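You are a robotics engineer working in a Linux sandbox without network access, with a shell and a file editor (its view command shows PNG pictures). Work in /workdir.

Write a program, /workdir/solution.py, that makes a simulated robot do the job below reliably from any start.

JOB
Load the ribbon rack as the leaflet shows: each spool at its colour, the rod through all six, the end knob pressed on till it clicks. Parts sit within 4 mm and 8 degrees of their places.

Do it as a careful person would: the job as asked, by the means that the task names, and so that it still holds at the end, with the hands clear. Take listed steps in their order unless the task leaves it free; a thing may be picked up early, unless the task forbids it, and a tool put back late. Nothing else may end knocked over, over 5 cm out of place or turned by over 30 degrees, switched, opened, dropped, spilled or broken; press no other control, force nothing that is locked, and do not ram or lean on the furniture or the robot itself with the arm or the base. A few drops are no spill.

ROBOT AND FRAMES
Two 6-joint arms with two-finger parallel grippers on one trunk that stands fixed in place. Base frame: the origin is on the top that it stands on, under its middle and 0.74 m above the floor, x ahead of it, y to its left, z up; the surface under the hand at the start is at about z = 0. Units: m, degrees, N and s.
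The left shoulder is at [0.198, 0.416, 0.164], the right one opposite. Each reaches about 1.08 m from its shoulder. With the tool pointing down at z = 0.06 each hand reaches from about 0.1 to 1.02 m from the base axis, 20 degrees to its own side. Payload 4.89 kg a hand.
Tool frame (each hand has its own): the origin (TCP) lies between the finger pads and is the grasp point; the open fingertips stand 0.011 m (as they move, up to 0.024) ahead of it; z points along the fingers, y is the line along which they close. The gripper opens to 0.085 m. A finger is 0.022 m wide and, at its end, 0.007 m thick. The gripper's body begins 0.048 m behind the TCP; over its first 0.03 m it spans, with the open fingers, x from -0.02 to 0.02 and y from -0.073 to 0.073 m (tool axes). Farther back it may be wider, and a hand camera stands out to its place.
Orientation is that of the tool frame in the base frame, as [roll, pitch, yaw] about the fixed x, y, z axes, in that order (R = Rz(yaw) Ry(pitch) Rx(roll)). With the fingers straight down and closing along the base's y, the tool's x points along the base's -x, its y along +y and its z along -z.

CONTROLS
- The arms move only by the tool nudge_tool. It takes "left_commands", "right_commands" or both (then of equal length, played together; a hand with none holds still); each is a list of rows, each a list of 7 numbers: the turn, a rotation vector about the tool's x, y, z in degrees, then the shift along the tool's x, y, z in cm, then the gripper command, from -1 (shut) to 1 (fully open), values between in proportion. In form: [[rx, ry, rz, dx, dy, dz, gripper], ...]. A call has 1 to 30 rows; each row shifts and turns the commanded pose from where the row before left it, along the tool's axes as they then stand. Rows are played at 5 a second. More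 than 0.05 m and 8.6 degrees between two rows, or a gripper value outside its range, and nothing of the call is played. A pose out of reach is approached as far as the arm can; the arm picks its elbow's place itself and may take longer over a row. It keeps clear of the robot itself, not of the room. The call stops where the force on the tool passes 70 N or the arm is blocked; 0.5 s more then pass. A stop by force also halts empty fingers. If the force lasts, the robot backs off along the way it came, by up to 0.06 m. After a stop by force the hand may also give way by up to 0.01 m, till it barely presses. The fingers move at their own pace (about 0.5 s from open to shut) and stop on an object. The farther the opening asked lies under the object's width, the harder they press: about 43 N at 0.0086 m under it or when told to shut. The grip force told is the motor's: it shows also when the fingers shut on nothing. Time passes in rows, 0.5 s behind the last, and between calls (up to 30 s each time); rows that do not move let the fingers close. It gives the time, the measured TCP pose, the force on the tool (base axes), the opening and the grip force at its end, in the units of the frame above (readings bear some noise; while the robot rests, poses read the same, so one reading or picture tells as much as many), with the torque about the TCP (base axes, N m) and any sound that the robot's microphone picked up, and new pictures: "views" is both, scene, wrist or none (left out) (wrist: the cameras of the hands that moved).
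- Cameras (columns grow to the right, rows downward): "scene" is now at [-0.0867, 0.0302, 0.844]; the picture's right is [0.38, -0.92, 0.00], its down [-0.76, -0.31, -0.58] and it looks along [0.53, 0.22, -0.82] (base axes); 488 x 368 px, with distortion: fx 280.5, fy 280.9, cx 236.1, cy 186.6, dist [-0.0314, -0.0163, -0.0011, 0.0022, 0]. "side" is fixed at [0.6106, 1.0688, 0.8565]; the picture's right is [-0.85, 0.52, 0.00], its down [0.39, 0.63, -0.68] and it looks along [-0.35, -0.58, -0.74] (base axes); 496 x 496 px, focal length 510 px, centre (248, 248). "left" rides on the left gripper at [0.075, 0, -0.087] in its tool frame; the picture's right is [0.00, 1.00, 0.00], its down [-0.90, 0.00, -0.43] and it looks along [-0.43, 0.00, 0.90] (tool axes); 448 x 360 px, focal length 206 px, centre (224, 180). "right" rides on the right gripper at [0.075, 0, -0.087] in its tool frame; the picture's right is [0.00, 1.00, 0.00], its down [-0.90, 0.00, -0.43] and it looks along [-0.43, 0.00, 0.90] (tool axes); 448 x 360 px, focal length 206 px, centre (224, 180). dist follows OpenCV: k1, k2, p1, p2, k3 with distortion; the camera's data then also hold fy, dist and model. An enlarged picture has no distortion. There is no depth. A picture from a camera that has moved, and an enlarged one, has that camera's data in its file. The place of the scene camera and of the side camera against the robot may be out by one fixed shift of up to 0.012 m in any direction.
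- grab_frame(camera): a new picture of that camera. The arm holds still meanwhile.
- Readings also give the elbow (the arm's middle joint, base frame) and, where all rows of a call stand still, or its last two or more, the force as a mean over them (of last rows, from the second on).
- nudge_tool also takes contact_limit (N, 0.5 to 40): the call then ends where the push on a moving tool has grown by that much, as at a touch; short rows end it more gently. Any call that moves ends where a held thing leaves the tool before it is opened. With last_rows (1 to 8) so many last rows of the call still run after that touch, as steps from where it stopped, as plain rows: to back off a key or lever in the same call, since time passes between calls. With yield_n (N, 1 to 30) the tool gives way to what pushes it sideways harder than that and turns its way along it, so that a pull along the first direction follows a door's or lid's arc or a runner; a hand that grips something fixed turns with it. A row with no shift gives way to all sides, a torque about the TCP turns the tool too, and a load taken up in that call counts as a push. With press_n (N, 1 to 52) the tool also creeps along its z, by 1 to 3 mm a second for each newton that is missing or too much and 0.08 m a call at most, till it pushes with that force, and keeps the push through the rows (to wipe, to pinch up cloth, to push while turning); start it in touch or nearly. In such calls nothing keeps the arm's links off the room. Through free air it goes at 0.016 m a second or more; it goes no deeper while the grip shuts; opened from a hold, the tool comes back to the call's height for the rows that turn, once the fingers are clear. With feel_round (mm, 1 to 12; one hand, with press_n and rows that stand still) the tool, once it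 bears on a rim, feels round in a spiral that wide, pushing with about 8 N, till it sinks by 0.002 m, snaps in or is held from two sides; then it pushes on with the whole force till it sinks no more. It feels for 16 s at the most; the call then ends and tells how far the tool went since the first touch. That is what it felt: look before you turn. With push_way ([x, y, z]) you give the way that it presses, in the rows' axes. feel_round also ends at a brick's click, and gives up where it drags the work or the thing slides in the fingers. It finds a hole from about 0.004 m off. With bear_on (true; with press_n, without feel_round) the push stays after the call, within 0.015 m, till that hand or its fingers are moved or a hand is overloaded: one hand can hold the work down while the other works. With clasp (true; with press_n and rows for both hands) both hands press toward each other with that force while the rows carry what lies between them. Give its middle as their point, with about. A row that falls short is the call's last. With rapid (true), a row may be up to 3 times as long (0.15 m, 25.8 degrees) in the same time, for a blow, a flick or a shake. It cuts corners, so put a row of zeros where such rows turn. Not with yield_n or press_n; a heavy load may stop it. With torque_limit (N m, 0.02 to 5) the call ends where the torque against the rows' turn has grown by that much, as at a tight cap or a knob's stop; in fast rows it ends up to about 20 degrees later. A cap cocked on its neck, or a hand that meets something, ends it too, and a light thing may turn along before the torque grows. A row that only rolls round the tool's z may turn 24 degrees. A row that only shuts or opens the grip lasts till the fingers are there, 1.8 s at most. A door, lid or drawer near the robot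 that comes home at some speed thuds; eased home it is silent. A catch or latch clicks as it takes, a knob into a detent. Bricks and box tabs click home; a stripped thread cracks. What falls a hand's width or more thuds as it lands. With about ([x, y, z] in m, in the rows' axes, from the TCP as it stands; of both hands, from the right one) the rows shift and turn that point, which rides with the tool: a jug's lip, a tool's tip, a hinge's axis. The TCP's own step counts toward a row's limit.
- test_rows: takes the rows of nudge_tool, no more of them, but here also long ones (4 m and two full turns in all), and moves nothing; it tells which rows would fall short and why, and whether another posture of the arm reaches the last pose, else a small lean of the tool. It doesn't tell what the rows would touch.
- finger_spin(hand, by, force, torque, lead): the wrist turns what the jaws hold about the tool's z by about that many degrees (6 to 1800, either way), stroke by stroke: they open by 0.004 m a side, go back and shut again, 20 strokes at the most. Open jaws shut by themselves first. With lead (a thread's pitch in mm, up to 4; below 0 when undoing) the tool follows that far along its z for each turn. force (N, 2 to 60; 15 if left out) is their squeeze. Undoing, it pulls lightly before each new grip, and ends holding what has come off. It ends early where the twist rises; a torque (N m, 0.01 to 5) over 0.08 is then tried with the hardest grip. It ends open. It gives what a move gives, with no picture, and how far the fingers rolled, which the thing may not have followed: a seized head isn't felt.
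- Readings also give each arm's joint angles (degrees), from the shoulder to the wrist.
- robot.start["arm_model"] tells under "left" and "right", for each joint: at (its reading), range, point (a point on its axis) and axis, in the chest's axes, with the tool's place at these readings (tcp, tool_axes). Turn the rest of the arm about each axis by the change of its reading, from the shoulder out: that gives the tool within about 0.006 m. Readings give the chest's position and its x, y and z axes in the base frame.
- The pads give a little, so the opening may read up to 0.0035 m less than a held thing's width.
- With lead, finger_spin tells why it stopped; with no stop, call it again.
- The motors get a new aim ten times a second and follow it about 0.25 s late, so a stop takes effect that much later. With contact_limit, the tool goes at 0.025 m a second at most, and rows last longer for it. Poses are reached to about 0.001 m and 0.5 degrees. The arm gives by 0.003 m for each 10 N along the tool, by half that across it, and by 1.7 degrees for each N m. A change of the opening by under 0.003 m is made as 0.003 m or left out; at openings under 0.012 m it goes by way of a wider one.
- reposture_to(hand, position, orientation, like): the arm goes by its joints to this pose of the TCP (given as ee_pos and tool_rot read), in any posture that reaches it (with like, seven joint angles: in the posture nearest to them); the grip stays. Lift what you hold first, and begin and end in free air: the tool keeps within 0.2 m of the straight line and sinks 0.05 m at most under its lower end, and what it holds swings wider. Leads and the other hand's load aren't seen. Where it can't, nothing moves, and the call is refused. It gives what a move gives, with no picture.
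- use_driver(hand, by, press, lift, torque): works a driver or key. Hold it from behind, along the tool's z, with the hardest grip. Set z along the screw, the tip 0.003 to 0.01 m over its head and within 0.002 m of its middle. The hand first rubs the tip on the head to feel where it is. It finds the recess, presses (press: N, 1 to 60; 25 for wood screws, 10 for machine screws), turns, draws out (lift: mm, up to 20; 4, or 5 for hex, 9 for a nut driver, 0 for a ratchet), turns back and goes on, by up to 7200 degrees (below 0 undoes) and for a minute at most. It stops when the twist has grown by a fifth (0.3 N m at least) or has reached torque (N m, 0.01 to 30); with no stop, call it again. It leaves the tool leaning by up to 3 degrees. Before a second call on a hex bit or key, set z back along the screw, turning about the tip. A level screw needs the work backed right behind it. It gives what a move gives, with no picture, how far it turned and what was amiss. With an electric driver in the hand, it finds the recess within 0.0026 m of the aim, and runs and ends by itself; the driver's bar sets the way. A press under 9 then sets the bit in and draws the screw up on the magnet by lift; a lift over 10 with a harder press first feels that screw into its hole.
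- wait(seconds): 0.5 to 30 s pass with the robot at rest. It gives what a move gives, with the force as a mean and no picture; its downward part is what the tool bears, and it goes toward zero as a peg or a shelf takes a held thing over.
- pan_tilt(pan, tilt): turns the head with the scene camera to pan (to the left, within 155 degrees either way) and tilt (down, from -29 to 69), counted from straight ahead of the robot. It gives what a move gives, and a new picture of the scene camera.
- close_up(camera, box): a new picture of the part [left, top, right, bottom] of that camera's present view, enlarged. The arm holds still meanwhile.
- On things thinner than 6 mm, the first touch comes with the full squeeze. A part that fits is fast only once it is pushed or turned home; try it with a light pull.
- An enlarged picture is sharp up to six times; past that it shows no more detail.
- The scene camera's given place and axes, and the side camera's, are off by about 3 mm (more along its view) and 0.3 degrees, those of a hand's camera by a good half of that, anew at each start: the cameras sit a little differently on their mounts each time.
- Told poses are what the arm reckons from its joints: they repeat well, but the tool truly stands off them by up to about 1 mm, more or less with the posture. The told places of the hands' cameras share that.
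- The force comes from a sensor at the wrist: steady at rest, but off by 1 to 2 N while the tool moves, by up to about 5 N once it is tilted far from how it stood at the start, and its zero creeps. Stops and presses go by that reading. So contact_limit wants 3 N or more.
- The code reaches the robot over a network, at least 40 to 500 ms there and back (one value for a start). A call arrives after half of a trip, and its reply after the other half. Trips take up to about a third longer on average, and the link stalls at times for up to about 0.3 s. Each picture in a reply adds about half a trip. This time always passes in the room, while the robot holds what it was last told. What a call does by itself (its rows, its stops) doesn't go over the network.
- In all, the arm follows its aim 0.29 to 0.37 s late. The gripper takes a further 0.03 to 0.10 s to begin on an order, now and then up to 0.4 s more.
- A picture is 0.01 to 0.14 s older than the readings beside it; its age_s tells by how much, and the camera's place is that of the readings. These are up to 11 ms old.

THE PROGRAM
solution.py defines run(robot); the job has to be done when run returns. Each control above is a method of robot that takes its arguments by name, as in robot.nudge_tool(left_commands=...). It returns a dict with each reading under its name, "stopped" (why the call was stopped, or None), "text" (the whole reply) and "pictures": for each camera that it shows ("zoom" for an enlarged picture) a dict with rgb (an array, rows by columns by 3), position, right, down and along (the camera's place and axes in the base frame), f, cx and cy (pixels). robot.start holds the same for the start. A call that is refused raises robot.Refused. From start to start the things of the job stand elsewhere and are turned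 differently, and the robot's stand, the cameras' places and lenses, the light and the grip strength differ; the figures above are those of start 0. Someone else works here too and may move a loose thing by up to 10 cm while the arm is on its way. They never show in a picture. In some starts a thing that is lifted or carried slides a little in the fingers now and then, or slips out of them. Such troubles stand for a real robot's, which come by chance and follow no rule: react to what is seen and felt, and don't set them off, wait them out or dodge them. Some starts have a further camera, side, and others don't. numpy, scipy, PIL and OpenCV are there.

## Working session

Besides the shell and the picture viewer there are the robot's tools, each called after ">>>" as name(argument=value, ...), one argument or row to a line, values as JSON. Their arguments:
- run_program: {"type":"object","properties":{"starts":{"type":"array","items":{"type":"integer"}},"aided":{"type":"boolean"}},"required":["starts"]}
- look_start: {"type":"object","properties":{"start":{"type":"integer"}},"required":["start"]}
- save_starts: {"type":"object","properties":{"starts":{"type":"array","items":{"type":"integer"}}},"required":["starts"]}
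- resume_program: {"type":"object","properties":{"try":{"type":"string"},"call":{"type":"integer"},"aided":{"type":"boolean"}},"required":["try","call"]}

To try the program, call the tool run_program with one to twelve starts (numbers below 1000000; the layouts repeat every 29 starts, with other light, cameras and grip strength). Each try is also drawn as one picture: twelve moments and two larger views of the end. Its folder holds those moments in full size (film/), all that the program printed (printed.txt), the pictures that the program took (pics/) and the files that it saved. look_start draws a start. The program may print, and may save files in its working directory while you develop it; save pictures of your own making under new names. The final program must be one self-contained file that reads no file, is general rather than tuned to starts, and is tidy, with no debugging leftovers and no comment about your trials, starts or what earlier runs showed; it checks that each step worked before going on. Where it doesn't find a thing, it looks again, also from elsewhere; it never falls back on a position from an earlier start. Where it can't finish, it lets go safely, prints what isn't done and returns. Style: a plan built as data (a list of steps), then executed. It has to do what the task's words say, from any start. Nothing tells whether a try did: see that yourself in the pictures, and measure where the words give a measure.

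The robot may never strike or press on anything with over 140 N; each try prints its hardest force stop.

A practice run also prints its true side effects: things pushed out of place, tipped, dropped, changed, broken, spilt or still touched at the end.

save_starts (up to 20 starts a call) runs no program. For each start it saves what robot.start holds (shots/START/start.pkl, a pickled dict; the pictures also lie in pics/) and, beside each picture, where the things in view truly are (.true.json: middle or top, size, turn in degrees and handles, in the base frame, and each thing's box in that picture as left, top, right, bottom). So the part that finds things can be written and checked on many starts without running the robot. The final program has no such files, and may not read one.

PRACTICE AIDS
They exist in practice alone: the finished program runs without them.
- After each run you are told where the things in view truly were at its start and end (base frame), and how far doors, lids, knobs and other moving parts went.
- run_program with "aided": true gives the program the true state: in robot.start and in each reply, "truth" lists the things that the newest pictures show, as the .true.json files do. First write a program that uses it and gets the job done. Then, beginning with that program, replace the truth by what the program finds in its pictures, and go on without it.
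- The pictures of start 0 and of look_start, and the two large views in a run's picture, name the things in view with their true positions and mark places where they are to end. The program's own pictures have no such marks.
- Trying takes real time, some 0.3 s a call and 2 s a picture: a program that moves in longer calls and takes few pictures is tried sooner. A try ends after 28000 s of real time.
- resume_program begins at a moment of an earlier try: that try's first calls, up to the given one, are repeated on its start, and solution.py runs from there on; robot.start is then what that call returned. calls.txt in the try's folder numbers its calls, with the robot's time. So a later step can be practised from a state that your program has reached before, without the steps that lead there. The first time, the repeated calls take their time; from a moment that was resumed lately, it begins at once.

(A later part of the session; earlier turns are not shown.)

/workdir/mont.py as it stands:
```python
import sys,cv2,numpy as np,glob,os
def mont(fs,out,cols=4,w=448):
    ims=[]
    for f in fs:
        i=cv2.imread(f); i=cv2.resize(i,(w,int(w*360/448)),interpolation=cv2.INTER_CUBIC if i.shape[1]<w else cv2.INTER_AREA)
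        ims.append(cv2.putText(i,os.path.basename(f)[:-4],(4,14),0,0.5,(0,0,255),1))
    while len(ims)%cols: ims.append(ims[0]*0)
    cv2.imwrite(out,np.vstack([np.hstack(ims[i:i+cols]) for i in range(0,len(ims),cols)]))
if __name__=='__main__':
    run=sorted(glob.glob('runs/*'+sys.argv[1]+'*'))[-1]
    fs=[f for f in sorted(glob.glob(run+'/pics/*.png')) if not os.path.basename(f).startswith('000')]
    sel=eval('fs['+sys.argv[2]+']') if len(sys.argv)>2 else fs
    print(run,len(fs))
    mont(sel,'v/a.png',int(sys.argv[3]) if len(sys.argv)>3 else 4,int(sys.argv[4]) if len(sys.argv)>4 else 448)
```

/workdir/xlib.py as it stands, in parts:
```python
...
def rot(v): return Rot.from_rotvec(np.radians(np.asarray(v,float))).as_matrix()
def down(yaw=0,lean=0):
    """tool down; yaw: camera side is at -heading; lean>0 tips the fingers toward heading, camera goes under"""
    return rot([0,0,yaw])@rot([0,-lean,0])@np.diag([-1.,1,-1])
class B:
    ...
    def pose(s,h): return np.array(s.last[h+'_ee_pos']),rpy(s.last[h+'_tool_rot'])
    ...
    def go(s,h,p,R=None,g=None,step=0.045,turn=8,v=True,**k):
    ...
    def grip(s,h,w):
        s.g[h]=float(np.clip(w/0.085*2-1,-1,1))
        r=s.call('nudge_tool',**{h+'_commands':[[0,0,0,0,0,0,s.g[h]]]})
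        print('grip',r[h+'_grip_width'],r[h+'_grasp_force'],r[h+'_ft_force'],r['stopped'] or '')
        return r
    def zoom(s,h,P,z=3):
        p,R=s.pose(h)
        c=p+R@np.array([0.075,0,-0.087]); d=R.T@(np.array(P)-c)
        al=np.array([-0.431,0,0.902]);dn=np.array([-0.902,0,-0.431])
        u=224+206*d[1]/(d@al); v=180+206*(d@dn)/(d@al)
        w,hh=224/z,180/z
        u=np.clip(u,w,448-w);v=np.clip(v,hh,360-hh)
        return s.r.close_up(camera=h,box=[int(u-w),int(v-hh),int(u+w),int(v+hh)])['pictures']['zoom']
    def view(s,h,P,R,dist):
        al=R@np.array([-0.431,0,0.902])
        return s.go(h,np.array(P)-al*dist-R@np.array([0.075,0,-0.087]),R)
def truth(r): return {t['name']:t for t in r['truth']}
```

```bash
cd /workdir; head -24 runs/006_start24/printed.txt | cut -c1-220; ls runs/006_start24/pics | grep png | tr '\n' ' '; python3 -c "
from mont import *
fs=[f for f in sorted(glob.glob('runs/006*/pics/*.png')) if '000_' not in f and 'side' not in f and 'scene' not in f]
print(len(fs)); mont(fs[:11]+fs[-4:],'v/a.png',4)"
```

```text
right t 1.8 err mm [-0.4  0.  -0.3] deg [-0.3 -0.1 -0. ] F [-0.1, 0.1, 0.1] q [29.7, -7.5, 0.0, 119.0, 111.7, 89.8, 29.6] 
left t 5.2 err mm [-1.   0.2  0.3] deg [-0.3  0.   0. ] F [1.8, -0.8, -0.8] q [-23.4, -31.4, 0.0, 127.1, 66.5, 41.0, -126.7] 
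right t 8.8 err mm [-0.2 -0.7 -0.4] deg [-0.   0.1  0.1] F [0.5, 0.2, 0.2] q [29.6, -7.4, 0.0, 118.9, 111.5, 89.9, 119.7] 
right t 12.4 err mm [0.  0.6 1.4] deg [ 0.3 -0.2 -0.2] F [0.2, 0.1, 0.3] q [-2.4, -29.0, 0.0, 125.2, 96.5, 90.3, -2.7] 
left t 15.9 err mm [ 0.5 -0.2 -0.2] deg [0.  0.  0.3] F [-0.3, -0.6, 0.8] q [16.6, -20.8, 0.0, 128.6, 107.7, 90.0, 16.3] 
grip 0.0752 0.1 [-0.1, -0.1, 0.8] 
left t 20.4 err mm [ 1.   0.3 -0.4] deg [ 0.   0.3 -0.2] F [0.3, 0.8, 0.7] q [34.0, 3.2, 0.0, 125.8, 128.8, 90.2, -56.8] 
left t 21.8 err mm [-0.3 -0.4 -0. ] deg [-0.1 -0.2 -0.3] F [-0.4, 0.0, 0.2] q [34.0, 9.8, 0.0, 129.8, 139.8, 89.9, -56.7] 
grip 0.054 41.8 [1.2, -0.6, 0.6] 
[0.2, -0.2, 0.8]
left t 26.6 err mm [ 0.1 -0.1 -0.5] deg [-0.1  0.2  0.3] F [0.3, -0.9, -1.1] q [34.1, 3.2, 0.0, 125.9, 129.0, 90.2, -57.2] 
[0.3, -1.1, -1.1] [0.14, 0.05, 0.0]
left t 30.5 err mm [0.2 0.4 0.5] deg [ 0.3  0.3 -0.1] F [0.2, 0.3, -2.8] q [38.7, -1.9, 0.0, 130.7, 128.6, 89.6, 7.9] 
left t 31.7 err mm [ 0.5 -0.8 -0.3] deg [-0.1 -0.5 -0.1] F [-0.3, 0.0, -0.9] q [39.1, 4.6, 0.0, 134.7, 139.7, 90.2, 8.2] 
left t 33.2 err mm [-0.7 -0.2  4.5] deg [-0.1  0.1 -0.1] F [-0.1, 0.2, -1.0] q [39.1, 5.6, 0.0, 134.8, 140.3, 90.1, 8.2] stopped in row 1 (left hand): the force on the tool changed by as much as was asked; the commanded 
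grip 0.0756 0.0 [0.2, 0.0, 0.9] 
left t 36.2 err mm [0.3 0.5 0. ] deg [-0.  -0.2 -0.1] F [-0.4, 0.2, 0.2] q [38.9, -6.8, 0.0, 126.5, 119.9, 90.0, 8.1] 
grip 0.0852 0.0 [-0.1, 0.1, 0.7] 
left t 40.5 err mm [ 0.6 -0.1  0. ] deg [-0.1 -0.1  0.1] F [1.6, -1.0, -1.1] q [-32.3, -15.1, 0.0, 143.2, 99.9, 53.1, -131.9] 
left t 42.3 err mm [ 0.1 -0.6 -0.4] deg [-0.1 -0.2  0.1] F [1.3, -0.8, -0.8] q [-32.3, -0.6, 0.0, 149.7, 120.9, 53.1, -132.0] 
grip 0.0556 42.2 [0.5, -0.9, -1.1] 
left t 45.9 err mm [ 0.1 -0.1  0.1] deg [ 0.4  0.3 -0.1] F [0.7, -0.5, -1.8] q [-31.9, -15.0, 0.0, 142.9, 99.8, 53.6, -131.4] 
left t 49.6 err mm [ 0.3 -0.2 -0.4] deg [ 0.  -0.3 -0.2] F [-0.7, -0.6, 0.9] q [31.3, -3.8, 0.0, 133.3, 102.3, 126.9, -49.2] 
left t 51.4 err mm [-0.7  0.6  0.4] deg [-0.2 -0.   0.1] F [-1.7, 0.3, 0.6] q [31.6, 6.0, 0.0, 138.3, 116.9, 127.2, -49.3] 
000_left.png 000_right.png 000_scene.png 000_side.png 004_zoom.png 006_zoom.png 013_left.png 016_left.png 016_scene.png 023_left.png 023_scene.png 026_left.png 026_scene.png 028_left.png 028_scene.png 029_zoom.png 030_left.png 030_scene.png 031_zoom.png 033_left.png 033_scene.png 035_left.png 036_left.png 036_scene.png 038_left.png 041_left.png 043_left.png 044_left.png 044_scene.png 045_left.png 046_left.png 046_scene.png 048_left.png 048_scene.png 049_zoom.png 050_left.png 22
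```

View /workdir/v/a.png

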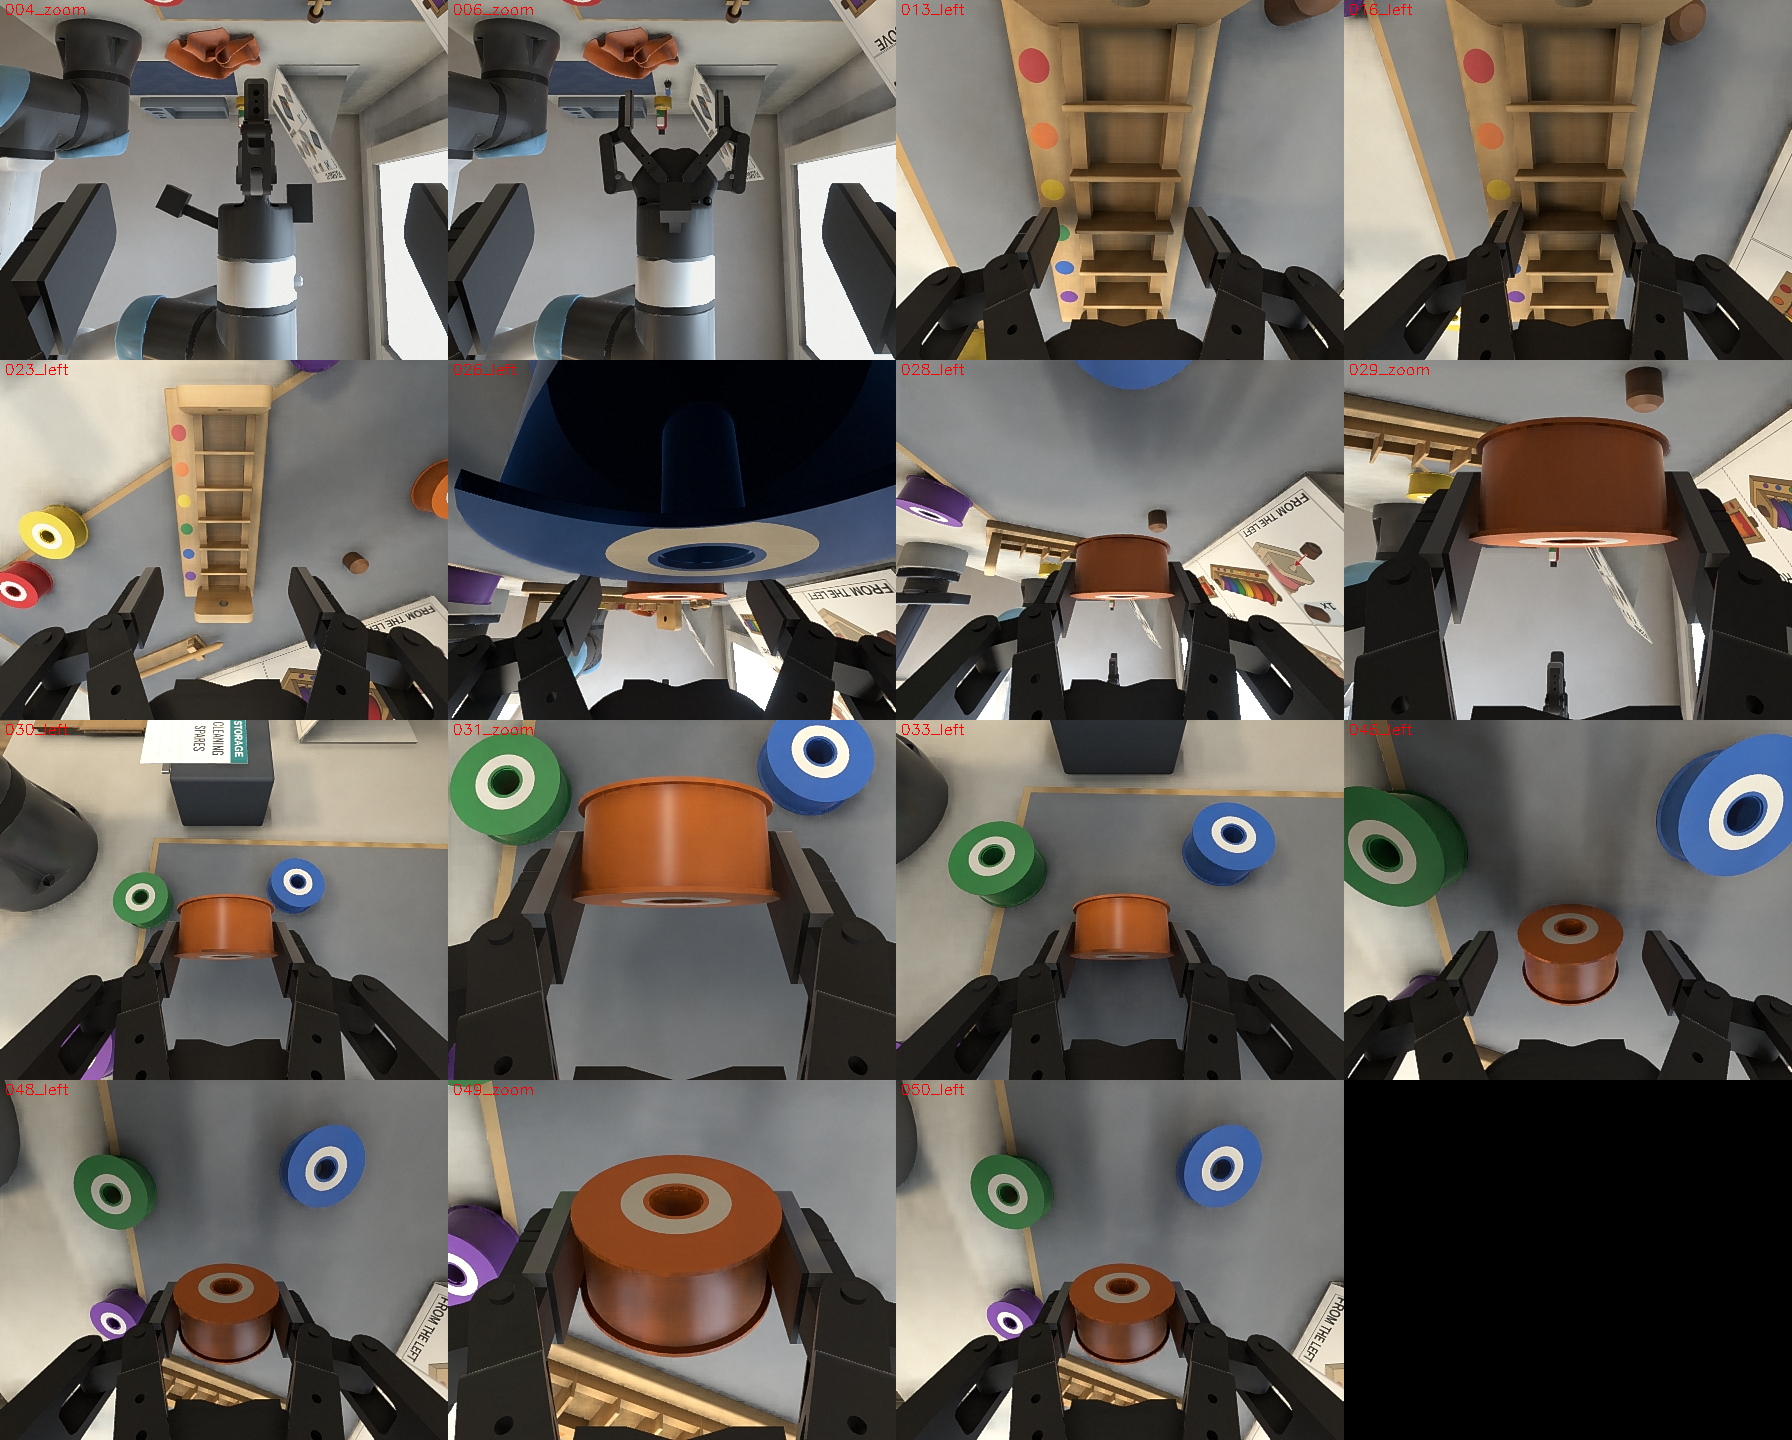

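```bash
cd /workdir; cat > exp.py <<'E'
def tip(w): return 0.011+math.sqrt(0.0575**2-(w/2-0.0055)**2)-0.044
def run(robot):
    b=B(robot); T=truth(robot.start)
    def show(*ns,cam='side'):
        tt=truth(robot.grab_frame(camera=cam))
        for n in ns:
            t=tt.get(n); print('   ',n,t and (t['centre'],t['yaw'],t['tilt']))
    O=np.array([0.3402,0.0693,0.054]); ex=np.array([-0.0159,-0.9999,0]); yaw=-90.9
    tp=np.array([0.4459,-0.0291,0.030]); d=np.array([math.cos(math.radians(89)),math.sin(math.radians(89)),0])
    h='right'
    R=down(89); up=np.array([0,0,1.])
    G=tp-d*0.241+up*0.010
    b.grip(h,0.05)
    b.go(h,G+up*0.1,R); b.go(h,G,R,step=0.02,views='wrist'); b.grip(h,0)
    b.go(h,G+up*0.06,R,step=0.02,views='wrist'); show('spool rod',cam='right')
    R=down(yaw+180)
    at=lambda x: O+ex*(x+0.241)+up*0.010
    b.go(h,at(0.125)+up*0.04,R); b.go(h,at(0.125),R); b.go(h,at(0.115),R,views='wrist')
    b.go('left',[0.34,0.1,0.2],down(-90,20)); b.zoom('left',O+ex*0.107,4)
    b.go(h,at(0.08),R,contact_limit=5); show('spool rod','ribbon rack',cam='left')
    b.go(h,at(-0.085),R,step=0.01); show('spool rod','ribbon rack',cam='left')
    b.go(h,at(-0.120),R,contact_limit=5); show('spool rod','ribbon rack',cam='left')
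    h='left'
    k=np.array([0.41585,0.17687,0.020])
    b.grip(h,0.05)
    R=down(90,-45)   # camera up, fingers point to -y
    R=down(-90,35)   # camera under, fingers point to -y
    P=k-R[:,2]*0.004+up*(0.0118+0.002)-0*up
    P=k+up*0.003-R[:,2]*0.015
    print('lowest',(P+R@[0.011,0,0.0242])[2]-0.009)
    b.go(h,P+up*0.1,R); b.go(h,P,R,step=0.02,views='wrist'); b.grip(h,0)
    b.go(h,P+up*0.1,R,views='wrist'); b.zoom(h,b.pose(h)[0],4); show('rod end knob',cam='left')
    R2=down(yaw+180,-55)
    # knob axis (bore direction) in the tool
    a=R.T@-up; print(R2@a)
    R2=rot([0,0,yaw+90])@rot([-90,0,0])@R; print(R2@a, R2)
    off=R.T@(k-P)
    at2=lambda x: O+ex*(x-0.011)-R2@off
    b.go(h,at2(-0.14)+up*0.06,R2); b.go(h,at2(-0.14),R2);b.go(h,at2(-0.125),R2,views='wrist'); b.zoom(h,O-ex*0.12,4)
    show('spool rod','ribbon rack','rod end knob',cam='left')
    for x in np.arange(-0.121,-0.09,0.002):
        r=b.go(h,at2(x),R2,v=False); 
        print(round(x,3),np.round((b.pose(h)[0]-at2(0))*1000,1),r['left_ft_force'],r['left_wrist_torque'],r['right_ft_force'],np.round((b.pose('right')[0]-at(-0.12))*1000,1),[k for k in r if 'sound' in k or 'hear' in k], r['stopped'])
        if 'click' in r['text']: print(r['text']); break
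    b.zoom(h,O-ex*0.12,4);show('spool rod','ribbon rack','rod end knob',cam='left')
    b.grip(h,0.05); b.go(h,b.pose(h)[0]+up*0.1); b.grip('right',0.05); b.go('right',b.pose('right')[0]+up*0.1)
    b.view(h,O-ex*0.11,down(0,-25.5),0.25); b.zoom(h,O-ex*0.11,5); b.zoom(h,O+ex*0.11,5)
E
cat xlib.py exp.py > solution.py
```

```text
(no output)
```

>>> run_program(
  starts=[24],
  aided=true,
)

```text
start 24: the program ran to its end; ended at 70 s after 54 calls; force stops 19, the hardest at 403 N; side effects: none; picture: runs/007_start24/film.png
truly, at the start (base frame, m): ribbon rack middle [0.334, 0.07, 0.04], turned -91.0 degrees; red ribbon spool middle [0.225, -0.2, 0.022], turned -147.0 degrees; orange ribbon spool middle [0.373, 0.284, 0.022], turned 51.0 degrees; yellow ribbon spool middle [0.197, -0.102, 0.022], turned -5.0 degrees; green ribbon spool middle [0.214, 0.351, 0.022], turned -27.0 degrees; blue ribbon spool middle [0.377, 0.369, 0.022], turned -91.0 degrees; purple ribbon spool middle [0.184, 0.217, 0.018], turned -79.0 degrees; spool rod middle [0.441, -0.155, 0.03], turned 179.0 degrees; rod end knob middle [0.416, 0.177, 0.02], turned 36.0 degrees; grey work board middle [0.46, 0.047, 0.005], turned -91.0 degrees; ribbon rack leaflet middle [0.619, 0.043, 0.142], turned -91.0 degrees; carton leaflet middle [0.516, 0.84, 0.133], turned -90.0 degrees; rod rest middle [0.44, -0.153, 0.02], turned -91.0 degrees; storage label middle [0.267, 0.525, 0.075], turned -90.0 degrees; label feeder middle [0.293, 0.525, 0.038], turned -90.0 degrees; washing soda box middle [0.317, 0.665, 0.018], turned 3.0 degrees
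truly, at the end (base frame, m): ribbon rack middle [0.334, 0.092, 0.04], turned -91.0 degrees; red ribbon spool middle [0.226, -0.2, 0.022], turned -147.0 degrees; orange ribbon spool middle [0.389, 0.342, 0.022], turned 50.0 degrees; yellow ribbon spool middle [0.181, -0.101, 0.019], turned -10.0 degrees; green ribbon spool middle [0.213, 0.352, 0.022], turned -27.0 degrees; blue ribbon spool middle [0.374, 0.403, 0.022], turned -87.0 degrees; purple ribbon spool middle [0.182, 0.217, 0.018], turned -79.0 degrees; spool rod middle [0.34, 0.062, 0.05], turned -166.0 degrees; rod end knob middle [0.514, 0.192, 0.02], turned -1.0 degrees; rod rest middle [0.442, -0.153, 0.02], turned -90.0 degrees; grey work board middle [0.46, 0.047, 0.005], turned -91.0 degrees; ribbon rack leaflet middle [0.618, 0.044, 0.142], turned -91.0 degrees; storage label middle [0.267, 0.525, 0.075], turned -90.0 degrees; label feeder middle [0.293, 0.525, 0.038], turned -90.0 degrees
from after the stop); the commanded pose is now the measured one
-0.103 [ 36.4 121.   69.9] [2.4, -2.3, -1.4] [-0.18, 0.07, -0.28] [1.3, -0.8, -0.7] [-0.1 -0.5  0.7] [] stopped in row 3 (left hand): the force on the tool passed its limit at 272 N (the readings are from after the stop); the commanded pose is now the measured one
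-0.101 [ 39.1 123.6  67.2] [1.7, -1.7, -0.2] [-0.06, 0.06, -0.24] [0.3, -0.2, 0.1] [-0.1 -0.4  0.1] [] stopped in row 2 (left hand): the force on the tool passed its limit at 168 N (the readings are from after the stop); the commanded pose is now the measured one
-0.099 [ 38.3 122.7  66.7] [0.6, -2.5, -2.0] [-0.27, 0.0, -0.13] [0.8, -0.1, -0.2] [ 0.  -0.5  0.1] [] stopped in row 2 (left hand): the force on the tool passed its limit at 169 N (the readings are from after the stop); the commanded pose is now the measured one
-0.097 [ 40.2 122.5  66.6] [1.5, -3.0, -1.6] [-0.2, 0.05, -0.2] [0.4, -0.5, 0.0] [ 0.  -0.6  0.1] [] stopped in row 2 (left hand): the force on the tool passed its limit at 147 N (the readings are from after the stop); the commanded pose is now the measured one
-0.095 [ 39.4 121.5  67. ] [0.6, -2.3, -1.8] [-0.23, 0.0, -0.13] [0.4, 0.1, -0.5] [ 0.1 -0.5  0.2] [] stopped in row 2 (left hand): the force on the tool passed its limit at 189 N (the readings are from after the stop); the commanded pose is now the measured one
-0.093 [ 39.9 121.   67.7] [2.1, -2.7, -1.3] [-0.13, 0.03, -0.24] [0.5, -0.6, 1.0] [-0.1 -0.3  0.4] [] stopped in row 2 (left hand): the force on the tool passed its limit at 260 N (the readings are from after the stop); the commanded pose is now the measured one
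-0.091 [ 39.2 117.5  71.9] [-1.5, -7.5, 12.5] [1.26, 0.08, 0.06] [-2.2, -1.1, 1.8] [-0.2 -0.6  0.5] [] stopped in row 3 (left hand): the force on the tool passed its limit at 403 N (the readings are from after the stop); the commanded pose is now the measured one
    spool rod ([0.34, 0.062, 0.055], 173.0, 89)
    ribbon rack ([0.334, 0.092, 0.04], -91.0, 0)
    rod end knob ([0.382, 0.195, 0.106], 36.0, 44)
grip 0.0496 0.0 [1.3, -2.8, 1.1] 
left t 62.5 err mm [ 0.   0.5 -0.3] deg [-0.2 -0.3 -0.1] F [1.6, -2.7, -1.0] q [-32.4, -10.9, 0.0, 137.4, 58.1, 29.9, -156.1] 
grip 0.05 0.1 [0.2, -0.4, 0.3] 
right t 65.2 err mm [-0.1  0.1  0.4] deg [ 0.  -0.1  0. ] F [0.4, -0.2, -0.2] q [36.0, -0.9, 0.0, 118.7, 118.0, 90.0, -53.0] 
left t 69.3 err mm [-0.3  0.1  0.1] deg [-0.4  0.1 -0.1] F [0.3, -0.3, -0.8] q [14.0, 0.5, 0.0, 109.6, 85.2, 84.3, 12.7]
```

```bash
cd /workdir; head -36 runs/007_start24/printed.txt | cut -c1-260; python3 mont.py 007 : 5 380
```

```text
grip 0.0504 0.1 [0.0, 0.0, -0.2] 
right t 4.4 err mm [ 0.  -0.4  0. ] deg [-0.1  0.2 -0.2] F [0.5, 0.1, -0.1] q [2.4, -6.3, 0.0, 127.7, 121.3, 90.2, -86.8] 
right t 6.5 err mm [0.2 0.7 0.2] deg [ 0.1 -0.3 -0.1] F [-0.1, -0.4, 0.1] q [2.3, 5.5, 0.0, 135.5, 141.2, 89.7, -86.8] 
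grip 0.0216 41.5 [0.0, -0.2, 0.4] 
right t 9.3 err mm [ 0.2 -0.3 -0.3] deg [-0.   0.4  0.4] F [0.2, -0.2, -0.6] q [2.5, -2.2, 0.0, 131.2, 129.0, 90.4, -86.1] 
    spool rod ([0.443, -0.156, 0.088], -180.0, 90)
right t 11.1 err mm [ 0.3  0.4 -0.7] deg [-0.2 -0.1 -0. ] F [0.6, 0.1, -0.3] q [-2.3, -22.0, 0.0, 144.8, 122.6, 89.9, -91.4] 
right t 12.2 err mm [-0.4 -0.1  0.8] deg [ 0.3 -0.2  0. ] F [0.3, -0.1, -0.1] q [-2.5, -16.6, 0.0, 149.1, 132.8, 89.8, -91.6] 
right t 13.2 err mm [ 0.3  0.4 -0.2] deg [-0.2  0.  -0. ] F [0.0, -0.2, -0.2] q [-0.1, -15.0, 0.0, 148.2, 133.0, 90.0, -89.2] 
left t 16.9 err mm [-0.8  0.5 -0.1] deg [-0.1 -0.   0. ] F [0.8, 0.5, 0.8] q [18.9, -16.1, 0.0, 129.7, 120.4, 71.1, -70.0] 
right t 19.5 err mm [-0.4 -0.4  0. ] deg [ 0.3 -0.1 -0.2] F [0.8, -0.6, -0.5] q [6.8, -12.0, 0.0, 146.4, 134.7, 90.0, -82.4] 
    spool rod ([0.336, -0.138, 0.054], 177.0, 90)
    ribbon rack ([0.334, 0.07, 0.04], -91.0, 0)
right t 24.0 err mm [-0.7 -0.4 -0.4] deg [-0.3  0.4  0.1] F [0.1, -0.5, -0.2] q [32.3, 5.5, 0.0, 130.3, 135.3, 90.2, -56.7] 
    spool rod ([0.338, 0.027, 0.055], 171.0, 89)
    ribbon rack ([0.334, 0.07, 0.04], -91.0, 0)
right t 26.6 err mm [ 0.1 -0.3 -0.5] deg [ 0.1 -0.2  0.1] F [0.4, -1.7, -0.3] q [35.9, 8.8, 0.0, 126.5, 135.5, 89.9, -53.1] 
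    spool rod ([0.34, 0.062, 0.057], 166.0, 88)
    ribbon rack ([0.335, 0.092, 0.04], -91.0, 0)
grip 0.0504 0.0 [0.7, 0.3, 0.1] 
lowest 0.00015446039267976754
left t 29.6 err mm [-0.2 -0.5  0.1] deg [ 0.  -0.1  0.3] F [1.7, -1.4, 0.4] q [-6.3, -8.7, 0.0, 137.0, 123.9, 55.1, -98.0] 
left t 31.6 err mm [ 3.2  3.1 11.5] deg [ 2.3  0.1 -0.9] F [5.5, 8.9, 35.7] q [-6.5, 5.9, 0.0, 141.2, 139.8, 55.7, -98.6] 
grip 0.0216 41.7 [8.2, 0.4, 7.9] 
left t 35.0 err mm [-3.2 -1.1 -3.6] deg [-0.4  0.3  0.1] F [1.1, -0.3, -0.2] q [-6.0, -8.9, 0.0, 137.9, 125.3, 55.5, -97.1] 
    rod end knob ([0.413, 0.173, 0.113], 38.0, 1)
[-1.57073173e-02 -9.99876632e-01 -6.32765467e-17]
[-1.57073173e-02 -9.99876632e-01 -2.65067043e-16] [[-9.00934709e-03  9.99876632e-01 -1.28666811e-02]
 [-5.73505676e-01 -1.57073173e-02 -8.19050988e-01]
 [-8.19152044e-01 -2.22044605e-16  5.73576436e-01]]
left t 38.5 err mm [ 32.6 -20.4  12.4] deg [-0.9 39.8 -0.7] F [4.2, -1.8, 12.8] q [-31.4, 11.3, 0.0, 139.8, 70.3, 32.1, -171.3] stopped in row 9 (left hand): the force on the tool passed its limit at 138 N (the readings are from after the stop); the commanded 
left t 39.5 err mm [ 33.5 -18.1  71. ] deg [-1.4 41.3 -1.4] F [8.5, 3.3, -10.1] q [-31.7, 10.0, 0.0, 140.3, 72.3, 32.3, -168.3] stopped in row 2 (left hand): the force on the tool passed its limit at 183 N (the readings are from after the stop); the commanded 
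left t 40.6 err mm [35.1 -1.3 71. ] deg [-1.6 42.7 -1.7] F [9.0, 5.5, -15.3] q [-31.8, 8.8, 0.0, 140.5, 73.9, 32.6, -165.7] stopped in row 2 (left hand): the force on the tool passed its limit at 188 N (the readings are from after the stop); the commanded pose
    spool rod ([0.34, 0.062, 0.057], 167.0, 88)
    ribbon rack ([0.334, 0.092, 0.04], -91.0, 0)
    rod end knob ([0.377, 0.197, 0.114], 28.0, 48)
runs/007_start24 19
```

View /workdir/runs/007_start24/film.png

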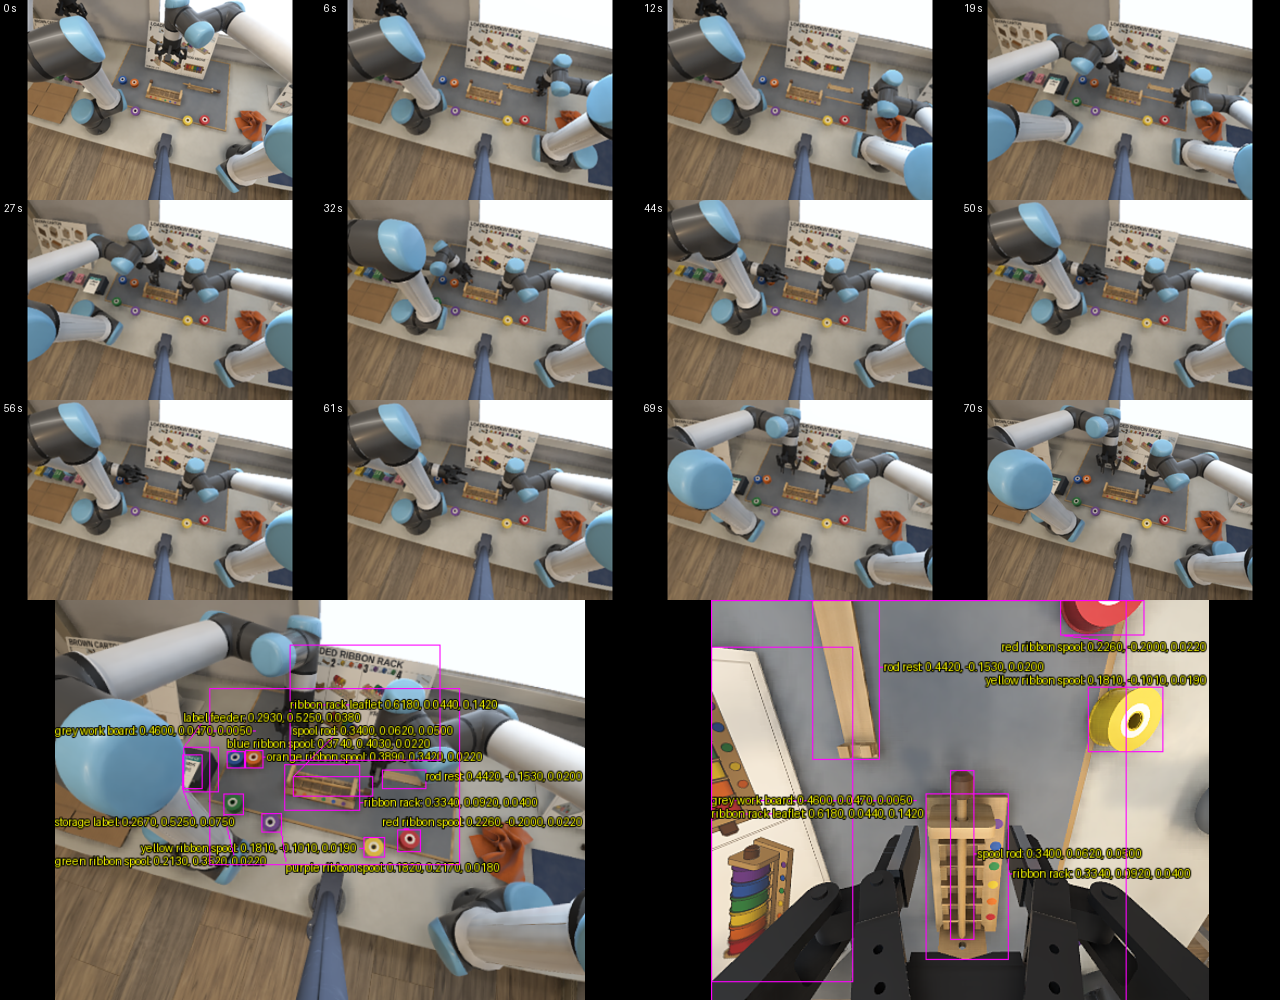

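```bash
mkdir -p /workdir/src; cd /workdir/src; cat > a_base.py <<'E'
"""Load the ribbon rack: six spools at their colours, the rod through them, the end knob pressed on.

The hand cameras find every part and measure it again right before it is gripped or fitted.
A model of both arms and of the table decides which hand does a step and how it is held.
Poses are 4 x 4 matrices in the base frame; lengths are in metres, angles in degrees.
"""
import itertools
import math

import cv2
import numpy as np
from scipy.optimize import least_squares
from scipy.spatial.transform import Rotation

MM = 0.001
UP = np.array([0.0, 0.0, 1.0])
HANDS = ("left", "right")
OTHER = {"left": "right", "right": "left"}
HUES = {"red": 355, "orange": 22, "yellow": 50, "green": 132, "blue": 217, "purple": 275}
COLOURS = tuple(HUES)

# The work board and the leaflet that leans on it.
BOARD_DEPTH, BOARD_WIDTH, BOARD_TOP = 0.52, 0.78, 9 * MM
LEAFLET_WIDTH, LEAFLET_LENGTH, LEAFLET_SLOPE = 0.42, 0.30, 63

# The rack's frame lies on the board under the rod's middle; x runs from red to purple.
SLOT_X = {colour: (i - 2.5) * 32.2 * MM for i, colour in enumerate(COLOURS)}
DOT_Y, DOT_Z, DOT_RADIUS = -42 * MM, 11 * MM, 6.9 * MM
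PLATE_INNER, PLATE_OUTER, PLATE_TOP, PLATE_HALF_WIDTH = 95 * MM, 107 * MM, 62 * MM, 33 * MM
HOLE_Z, SEAT_Z, DIVIDER_TOP, RAIL_HALF_WIDTH = 45 * MM, 44 * MM, 30 * MM, 27 * MM

# Round parts have z as their axis. The knob's z points out of its bore, the rod's out of its tip.
SPOOL_RADIUS, SPOOL_HALF, RING_OUTER, RING_INNER = 28 * MM, 13 * MM, 15 * MM, 9 * MM
KNOB_RADIUS, KNOB_HALF = 11 * MM, 11 * MM
KNOB_PROFILE = np.array([(-11, 7), (-7, 11), (10, 11), (11, 10)]) * MM
ROD_RADIUS, ROD_SHAFT, ROD_LENGTH, ROD_CONE = 4.75 * MM, 227 * MM, 249 * MM, 9 * MM

# The gripper and its camera, in the tool frame.
FULL_OPENING, FINGER_HALF = 85 * MM, 11 * MM
CAMERA_PLACE = np.array([0.075, 0.0, -0.087])


class Trouble(Exception):
    """A step did not work; the message says what was seen or felt."""


# ---------------------------------------------------------------- geometry

def unit(v):
    return v / np.linalg.norm(v, axis=-1, keepdims=True)


def shift(x=0.0, y=0.0, z=0.0):
    pose = np.eye(4)
    pose[:3, 3] = x, y, z
    return pose


def turn(x=0.0, y=0.0, z=0.0):
    """The rotation by a rotation vector given in degrees."""
    pose = np.eye(4)
    pose[:3, :3] = Rotation.from_rotvec([x, y, z], degrees=True).as_matrix()
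    return pose


def frame(origin, z, x=None):
    """The pose with this origin and z axis whose x axis lies nearest to x."""
    z = unit(np.asarray(z, float))
    x = np.eye(3)[np.argmin(np.abs(z))] if x is None else np.asarray(x, float)
    x = unit(x - z * (x @ z))
    pose = shift(*origin)
    pose[:3, :3] = np.column_stack([x, np.cross(z, x), z])
    return pose


def level(x, y, z, yaw):
    return shift(x, y, z) @ turn(z=yaw)


def inverse(pose):
    return np.linalg.inv(pose)


def place(pose):
    return pose[..., :3, 3]


def axis(pose):
    return pose[..., :3, 2]


def yaw_of(pose):
    return math.degrees(math.atan2(pose[1, 0], pose[0, 0]))


def apply(pose, points):
    return np.asarray(points) @ pose[:3, :3].T + pose[:3, 3]


def raised(pose, height):
    return shift(z=height) @ pose


def distance(a, b):
    return float(np.linalg.norm(place(a) - place(b)))


def angle_between(a, b):
    return math.degrees(math.acos(np.clip(unit(a) @ unit(b), -1, 1)))


def rotation_between(a, b):
    """The rotation vector, in degrees and in a's axes, that turns pose a into pose b."""
    return Rotation.from_matrix(a[:3, :3].T @ b[:3, :3]).as_rotvec(degrees=True)


def straight(a, b, step=0.01, swing=5.0):
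    """Evenly spaced poses from a (left out) to b."""
    rotation = rotation_between(a, b)
    count = max(1, math.ceil(distance(a, b) / step), math.ceil(np.linalg.norm(rotation) / swing))
    share = np.arange(1, count + 1)[:, None] / count
    poses = np.tile(np.eye(4), (count, 1, 1))
    poses[:, :3, :3] = a[:3, :3] @ Rotation.from_rotvec(share * rotation, degrees=True).as_matrix()
    poses[:, :3, 3] = place(a) + share * (place(b) - place(a))
    return poses


def circle(radius, z=0.0, count=48):
    angles = np.linspace(0, 2 * np.pi, count, endpoint=False)
    return np.column_stack([radius * np.cos(angles), radius * np.sin(angles), np.full(count, z)])


class Solid:
    """A box, or a cylinder about its own z, given by its pose and its half sizes."""

    def __init__(self, pose, half, is_round=False):
        self.pose, self.half, self.is_round = pose, np.array(half, float), is_round
        self.extent = np.abs(pose[:3, :3]) @ self.half

    def distance(self, points):
        local = np.abs((points - place(self.pose)) @ self.pose[:3, :3])
        if self.is_round:
            over = np.stack([np.hypot(local[..., 0], local[..., 1]) - self.half[0],
                             local[..., 2] - self.half[2]], -1)
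        else:
            over = local - self.half
        return np.linalg.norm(np.maximum(over, 0), axis=-1) + np.minimum(over.max(-1), 0)

    def skin(self, step=0.012):
        """Points spread over the surface."""
        spans = [np.linspace(-h, h, math.ceil(2 * h / step) + 1) for h in self.half]
        if self.is_round:
            count = max(6, math.ceil(2 * np.pi * self.half[0] / step))
            points = np.vstack([circle(self.half[0], z, count) for z in spans[2]])
        else:
            points = np.array(list(itertools.product(*spans)))
            points = points[np.isclose(np.abs(points), self.half).any(1)]
        return apply(self.pose, points)


def block(pose, xs, ys, zs):
    """The box that spans these ranges in the frame of the pose."""
    low, high = np.sort([xs, ys, zs], axis=1).T
    return Solid(pose @ shift(*(low + high) / 2), (high - low) / 2)


def drum(pose, radius, zs):
    """The cylinder about the pose's z that spans this range."""
    return Solid(pose @ shift(z=sum(zs) / 2), (radius, radius, abs(zs[1] - zs[0]) / 2), True)


def solids_of(name, pose):
    """The simple bodies that stand for a part."""
    if name in COLOURS:
        return [drum(pose, SPOOL_RADIUS, (-SPOOL_HALF, SPOOL_HALF))]
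    if name == "knob":
        return [drum(pose, KNOB_RADIUS, (-KNOB_HALF, KNOB_HALF))]
    if name == "rod":
        return [drum(pose, ROD_RADIUS, (-ROD_SHAFT, 0)), drum(pose, KNOB_RADIUS, (-ROD_LENGTH, -ROD_SHAFT))]
    if name == "rest":
        posts = [block(pose, (-0.016, 0.016), (s * 0.07, s * 0.085), (0, 0.022)) for s in (-1, 1)]
        return posts + [block(pose, (-0.016, 0.016), (-0.085, 0.085), (0, 0.005))]
    plates = [block(pose, (s * PLATE_INNER, s * PLATE_OUTER), (-PLATE_HALF_WIDTH, PLATE_HALF_WIDTH),
                    (DOT_Z, PLATE_TOP)) for s in (-1, 1)]
    return plates + [block(pose, (-0.115, 0.115), (-0.051, 0.041), (0, DOT_Z)),
                     block(pose, (-PLATE_INNER, PLATE_INNER), (-RAIL_HALF_WIDTH, RAIL_HALF_WIDTH),
                           (DOT_Z, DIVIDER_TOP))]


def room_around(balls, solids, enough=0.04):
    """For each set of balls (..., count, 4), its least distance from the solids, up to `enough`."""
    flat = balls.reshape(-1, 4)
    room = np.full(len(flat), enough)
    for solid in solids:
        low = np.flatnonzero(flat[:, 2] - flat[:, 3] < solid.pose[2, 3] + solid.extent[2] + enough)
        offset = np.abs(flat[low, :2] - solid.pose[:2, 3]) - solid.extent[:2]
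        near = low[offset.max(1) - flat[low, 3] < enough]
        room[near] = np.minimum(room[near], solid.distance(flat[near, :3]) - flat[near, 3])
    return room.reshape(balls.shape[:-1]).min(-1)


def room_between(a, b):
    """The least distance between two sets of balls (..., count, 4)."""
    squares = ((a[..., :3] ** 2).sum(-1)[..., :, None] + (b[..., :3] ** 2).sum(-1)[..., None, :]
               - 2 * a[..., :3] @ np.swapaxes(b[..., :3], -1, -2))
    return (np.sqrt(np.maximum(squares, 0)) - a[..., :, None, 3] - b[..., None, :, 3]).min((-1, -2))


def as_balls(points, radius=0.0):
    points = np.asarray(points, float)
    return np.concatenate([points, np.full(points.shape[:-1] + (1,), radius)], -1)


def carried(poses, balls):
    """Balls given in a moving frame, at each of its poses."""
    centres = balls[:, :3] @ np.swapaxes(poses[:, :3, :3], 1, 2) + poses[:, None, :3, 3]
    return np.concatenate([centres, np.broadcast_to(balls[:, 3:], centres.shape[:2] + (1,))], -1)
E
cat > b_arm.py <<'E'


# ---------------------------------------------------------------- the arms

def fingertip(opening):
    """How far the fingertips stand ahead of the TCP at this opening."""
    return math.sqrt(0.0575 ** 2 - (opening / 2 - 0.0055) ** 2) - 0.033


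def finger_balls(opening):
    """Points on both fingers and their links, in the tool frame."""
    tip, inner = fingertip(opening), opening / 2
    pad = [(inner + out, tip - back) for back, thick in ((0, 7 * MM), (0.009, 8 * MM), (0.018, 0.01), (0.028, 0.013))
           for out in (0, thick)]
    links = [(inner + out, tip - back) for out, back in ((0, 0.038), (0.015, 0.036), (0.03, 0.042), (0.031, 0.054))]
    knuckle = max(inner + 0.031, 0.064)
    links += [(links[-1][0] + (knuckle - links[-1][0]) * s, links[-1][1] + (-0.1 - links[-1][1]) * s)
              for s in (0.25, 0.5, 0.75, 1)]
    points = [(x, side * y, z) for outline, half in ((pad, FINGER_HALF), (links, 0.015))
              for y, z in outline for x in (-half, 0, half) for side in (-1, 1)]
    return as_balls(points)


PALM_BALLS = np.vstack([
    as_balls([(x, y, -0.05) for x in (-0.018, 0, 0.018) for y in (-0.03, -0.015, 0, 0.015, 0.03)], 3 * MM),
    as_balls(circle(0.031, -0.087, 12), 0.01),
    [(0, 0, -0.115, 0.043), (0.08, 0, -0.098, 0.024), (0.055, 0, -0.11, 0.015), (-0.042, 0, -0.098, 0.028)]])


class Arm:
    """The kinematics and the body of one arm; the left arm is the mirror image of the right one."""

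    UPPER, FORE, OFFSET, WRIST, TOOL = 0.425, 0.392, 0.134, 0.1, 0.242
    LOW = np.array([-160, -85, 20, -55, 22, -168])
    HIGH = np.array([160, 100, 159, 262, 158, 168])

    def __init__(self, hand, start):
        self.mirror = np.array([1.0, -1.0 if hand == "left" else 1.0, 1.0])
        self.base = np.array(start["arm_model"][hand]["point"][0]) + start["chest position"]
        self.column = as_balls([self.base - UP * drop for drop in (-0.01, 0.04, 0.09, 0.14)], 0.072)

    def joints(self, poses):
        """The joint angles that reach the poses; not a number where one is out of reach."""
        x, z = poses[..., :3, 0] * self.mirror, axis(poses) * self.mirror
        wrist = (place(poses) - self.base) * self.mirror - self.TOOL * z
        with np.errstate(invalid="ignore"):
            pan = (np.arctan2(wrist[..., 1], wrist[..., 0])
                   - np.arcsin(self.OFFSET / np.hypot(wrist[..., 0], wrist[..., 1])))
            ahead, aside = self._headings(pan)
            pitch = np.arctan2(-z[..., 2], (z * ahead).sum(-1))
            out = (wrist * ahead).sum(-1) - self.WRIST * np.sin(pitch)
            high = wrist[..., 2] - self.WRIST * np.cos(pitch)
            elbow = np.arccos((out ** 2 + high ** 2 - self.UPPER ** 2 - self.FORE ** 2) / (2 * self.UPPER * self.FORE))
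        lift = np.arctan2(out, high) - np.arctan2(self.FORE * np.sin(elbow), self.UPPER + self.FORE * np.cos(elbow))
        back = -self._pointing(ahead, pitch)
        roll = np.arctan2((x * np.cross(z, back)).sum(-1), (x * back).sum(-1))
        swing = np.arccos(np.clip((z * aside).sum(-1), -1, 1))
        return np.degrees(np.stack([pan, lift, elbow, lift + elbow + np.pi / 2 - pitch, swing, roll], -1))

    def slack(self, joints):
        """How many degrees the joints stay inside their ranges."""
        return np.nan_to_num(np.minimum(joints - self.LOW, self.HIGH - joints).min(-1), nan=-1.0)

    def poses(self, joints):
        _, _, _, link, wrist, z = self._chain(joints)
        roll = np.radians(joints[..., 5:])
        x = (-link * np.cos(roll) - np.cross(z, link) * np.sin(roll)) * self.mirror
        poses = np.tile(np.eye(4), joints.shape[:-1] + (1, 1))
        poses[..., :3, 3] = (wrist + self.TOOL * z) * self.mirror + self.base
        z = z * self.mirror
        poses[..., :3, :3] = np.stack([x, np.cross(z, x), z], -1)
        return poses

    def balls(self, joints):
        """Balls that enclose the upper arm, the forearm and the wrist."""
        aside, elbow, end, link, wrist, z = self._chain(joints)
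        bend = end + self.OFFSET * aside

        def along(*rods):
            parts = [as_balls((a + (b - a) * s) * self.mirror + self.base, radius)
                     for a, b, radius, count in rods for s in np.linspace(0, 1, count)]
            return np.stack(parts, -2)

        return (along((0.06 * aside, 0.155 * aside, 0.064, 3), (0.138 * aside, elbow + 0.138 * aside, 0.058, 9)),
                along((elbow, elbow + 0.15 * aside, 0.062, 3), (elbow, end, 0.048, 9)),
                along((end, bend, 0.047, 4), (bend - 0.015 * link, wrist, 0.047, 3),
                      (wrist - 0.015 * z, wrist + 0.1 * z, 0.046, 4)))

    def _chain(self, joints):
        pan, lift, elbow, bend, swing, _ = np.moveaxis(np.radians(joints), -1, 0)
        ahead, aside = self._headings(pan)
        pitch = lift + elbow + np.pi / 2 - bend
        middle = self.UPPER * self._pointing(ahead, lift)
        end = middle + self.FORE * self._pointing(ahead, lift + elbow)
        link = self._pointing(ahead, pitch)
        z = np.sin(swing)[..., None] * self._pointing(ahead, pitch + np.pi / 2) + np.cos(swing)[..., None] * aside
        return aside, middle, end, link, end + self.OFFSET * aside + self.WRIST * link, z

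    @staticmethod
    def _headings(pan):
        cos, sin, zero = np.cos(pan), np.sin(pan), np.zeros_like(pan)
        return np.stack([cos, sin, zero], -1), np.stack([-sin, cos, zero], -1)

    @staticmethod
    def _pointing(ahead, from_upright):
        return np.sin(from_upright)[..., None] * ahead + np.cos(from_upright)[..., None] * UP
E
cd ..; cat > t1.py <<'E'
exec(open('src/a_base.py').read()+open('src/b_arm.py').read())
import pickle
for s in range(0,29,4):
    d=pickle.load(open(f'shots/{s}/start.pkl','rb'))
    for h in HANDS:
        a=Arm(h,d); T=shift(*d[h+'_ee_pos']); T[:3,:3]=Rotation.from_euler('xyz',d[h+'_tool_rot'],degrees=True).as_matrix()
        q=a.joints(T); print(s,h,np.round(q-np.delete(d[h+'_joint angles'],2),1),np.abs(a.poses(q)-T).max().round(6),a.base)
a=Arm('left',d)
print(a.joints(shift(.35,.2,.3)@turn(z=-90)@turn(y=-55)@np.diag([-1,1,-1,1])),[-23.4, -31.4, 127.1, 66.5, 41.0, -126.7])
E
python3 t1.py
```

```text
0 left [ 0.  -0.  -0.  -0.   0.  -0.1] 0.0 [0.0599 0.42   0.1639]
0 right [ 0.   0.  -0.1 -0.   0.  -0.1] 0.0 [ 0.0599 -0.42    0.1639]
4 left [ 0.  -0.1  0.   0.   0.   0. ] 0.0 [0.0601 0.4201 0.164 ]
4 right [ 0.  0. -0.  0.  0.  0.] 0.0 [ 0.0601 -0.4199  0.164 ]
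8 left [-0.  0.  0.  0.  0. -0.] 0.0 [0.0599 0.42   0.164 ]
8 right [-0.   0.  -0.1 -0.   0.   0.1] 0.0 [ 0.0599 -0.42    0.164 ]
12 left [-0. -0. -0. -0.  0. -0.] 0.0 [0.0601 0.4199 0.1638]
12 right [ 0.  -0.  -0.1 -0.   0.   0. ] 0.0 [ 0.0601 -0.4201  0.1638]
16 left [-0.   0.   0.1 -0.   0.  -0. ] 0.0 [0.0601 0.4199 0.164 ]
16 right [-0.   0.   0.1  0.   0.  -0. ] 0.0 [ 0.0601 -0.4201  0.164 ]
20 left [ 0.  -0.   0.   0.1  0.   0. ] 0.0 [0.0599 0.42   0.164 ]
20 right [-0.  -0.   0.   0.1  0.1  0.1] 0.0 [ 0.0599 -0.42    0.164 ]
24 left [ 0. -0.  0. -0.  0.  0.] 0.0 [0.06   0.4199 0.164 ]
24 right [-0.   0.  -0.1 -0.   0.  -0. ] 0.0 [ 0.06   -0.4201  0.164 ]
28 left [ 0.1 -0.   0.  -0.   0.   0.1] 0.0 [0.06   0.4198 0.1639]
28 right [ 0.1  0.  -0.1 -0.1  0.  -0. ] 0.0 [ 0.06   -0.4202  0.1639]
[ -23.18568085  -31.0171171   126.91991083   66.55464781   41.14975804
 -126.74967381] [-23.4, -31.4, 127.1, 66.5, 41.0, -126.7]
```

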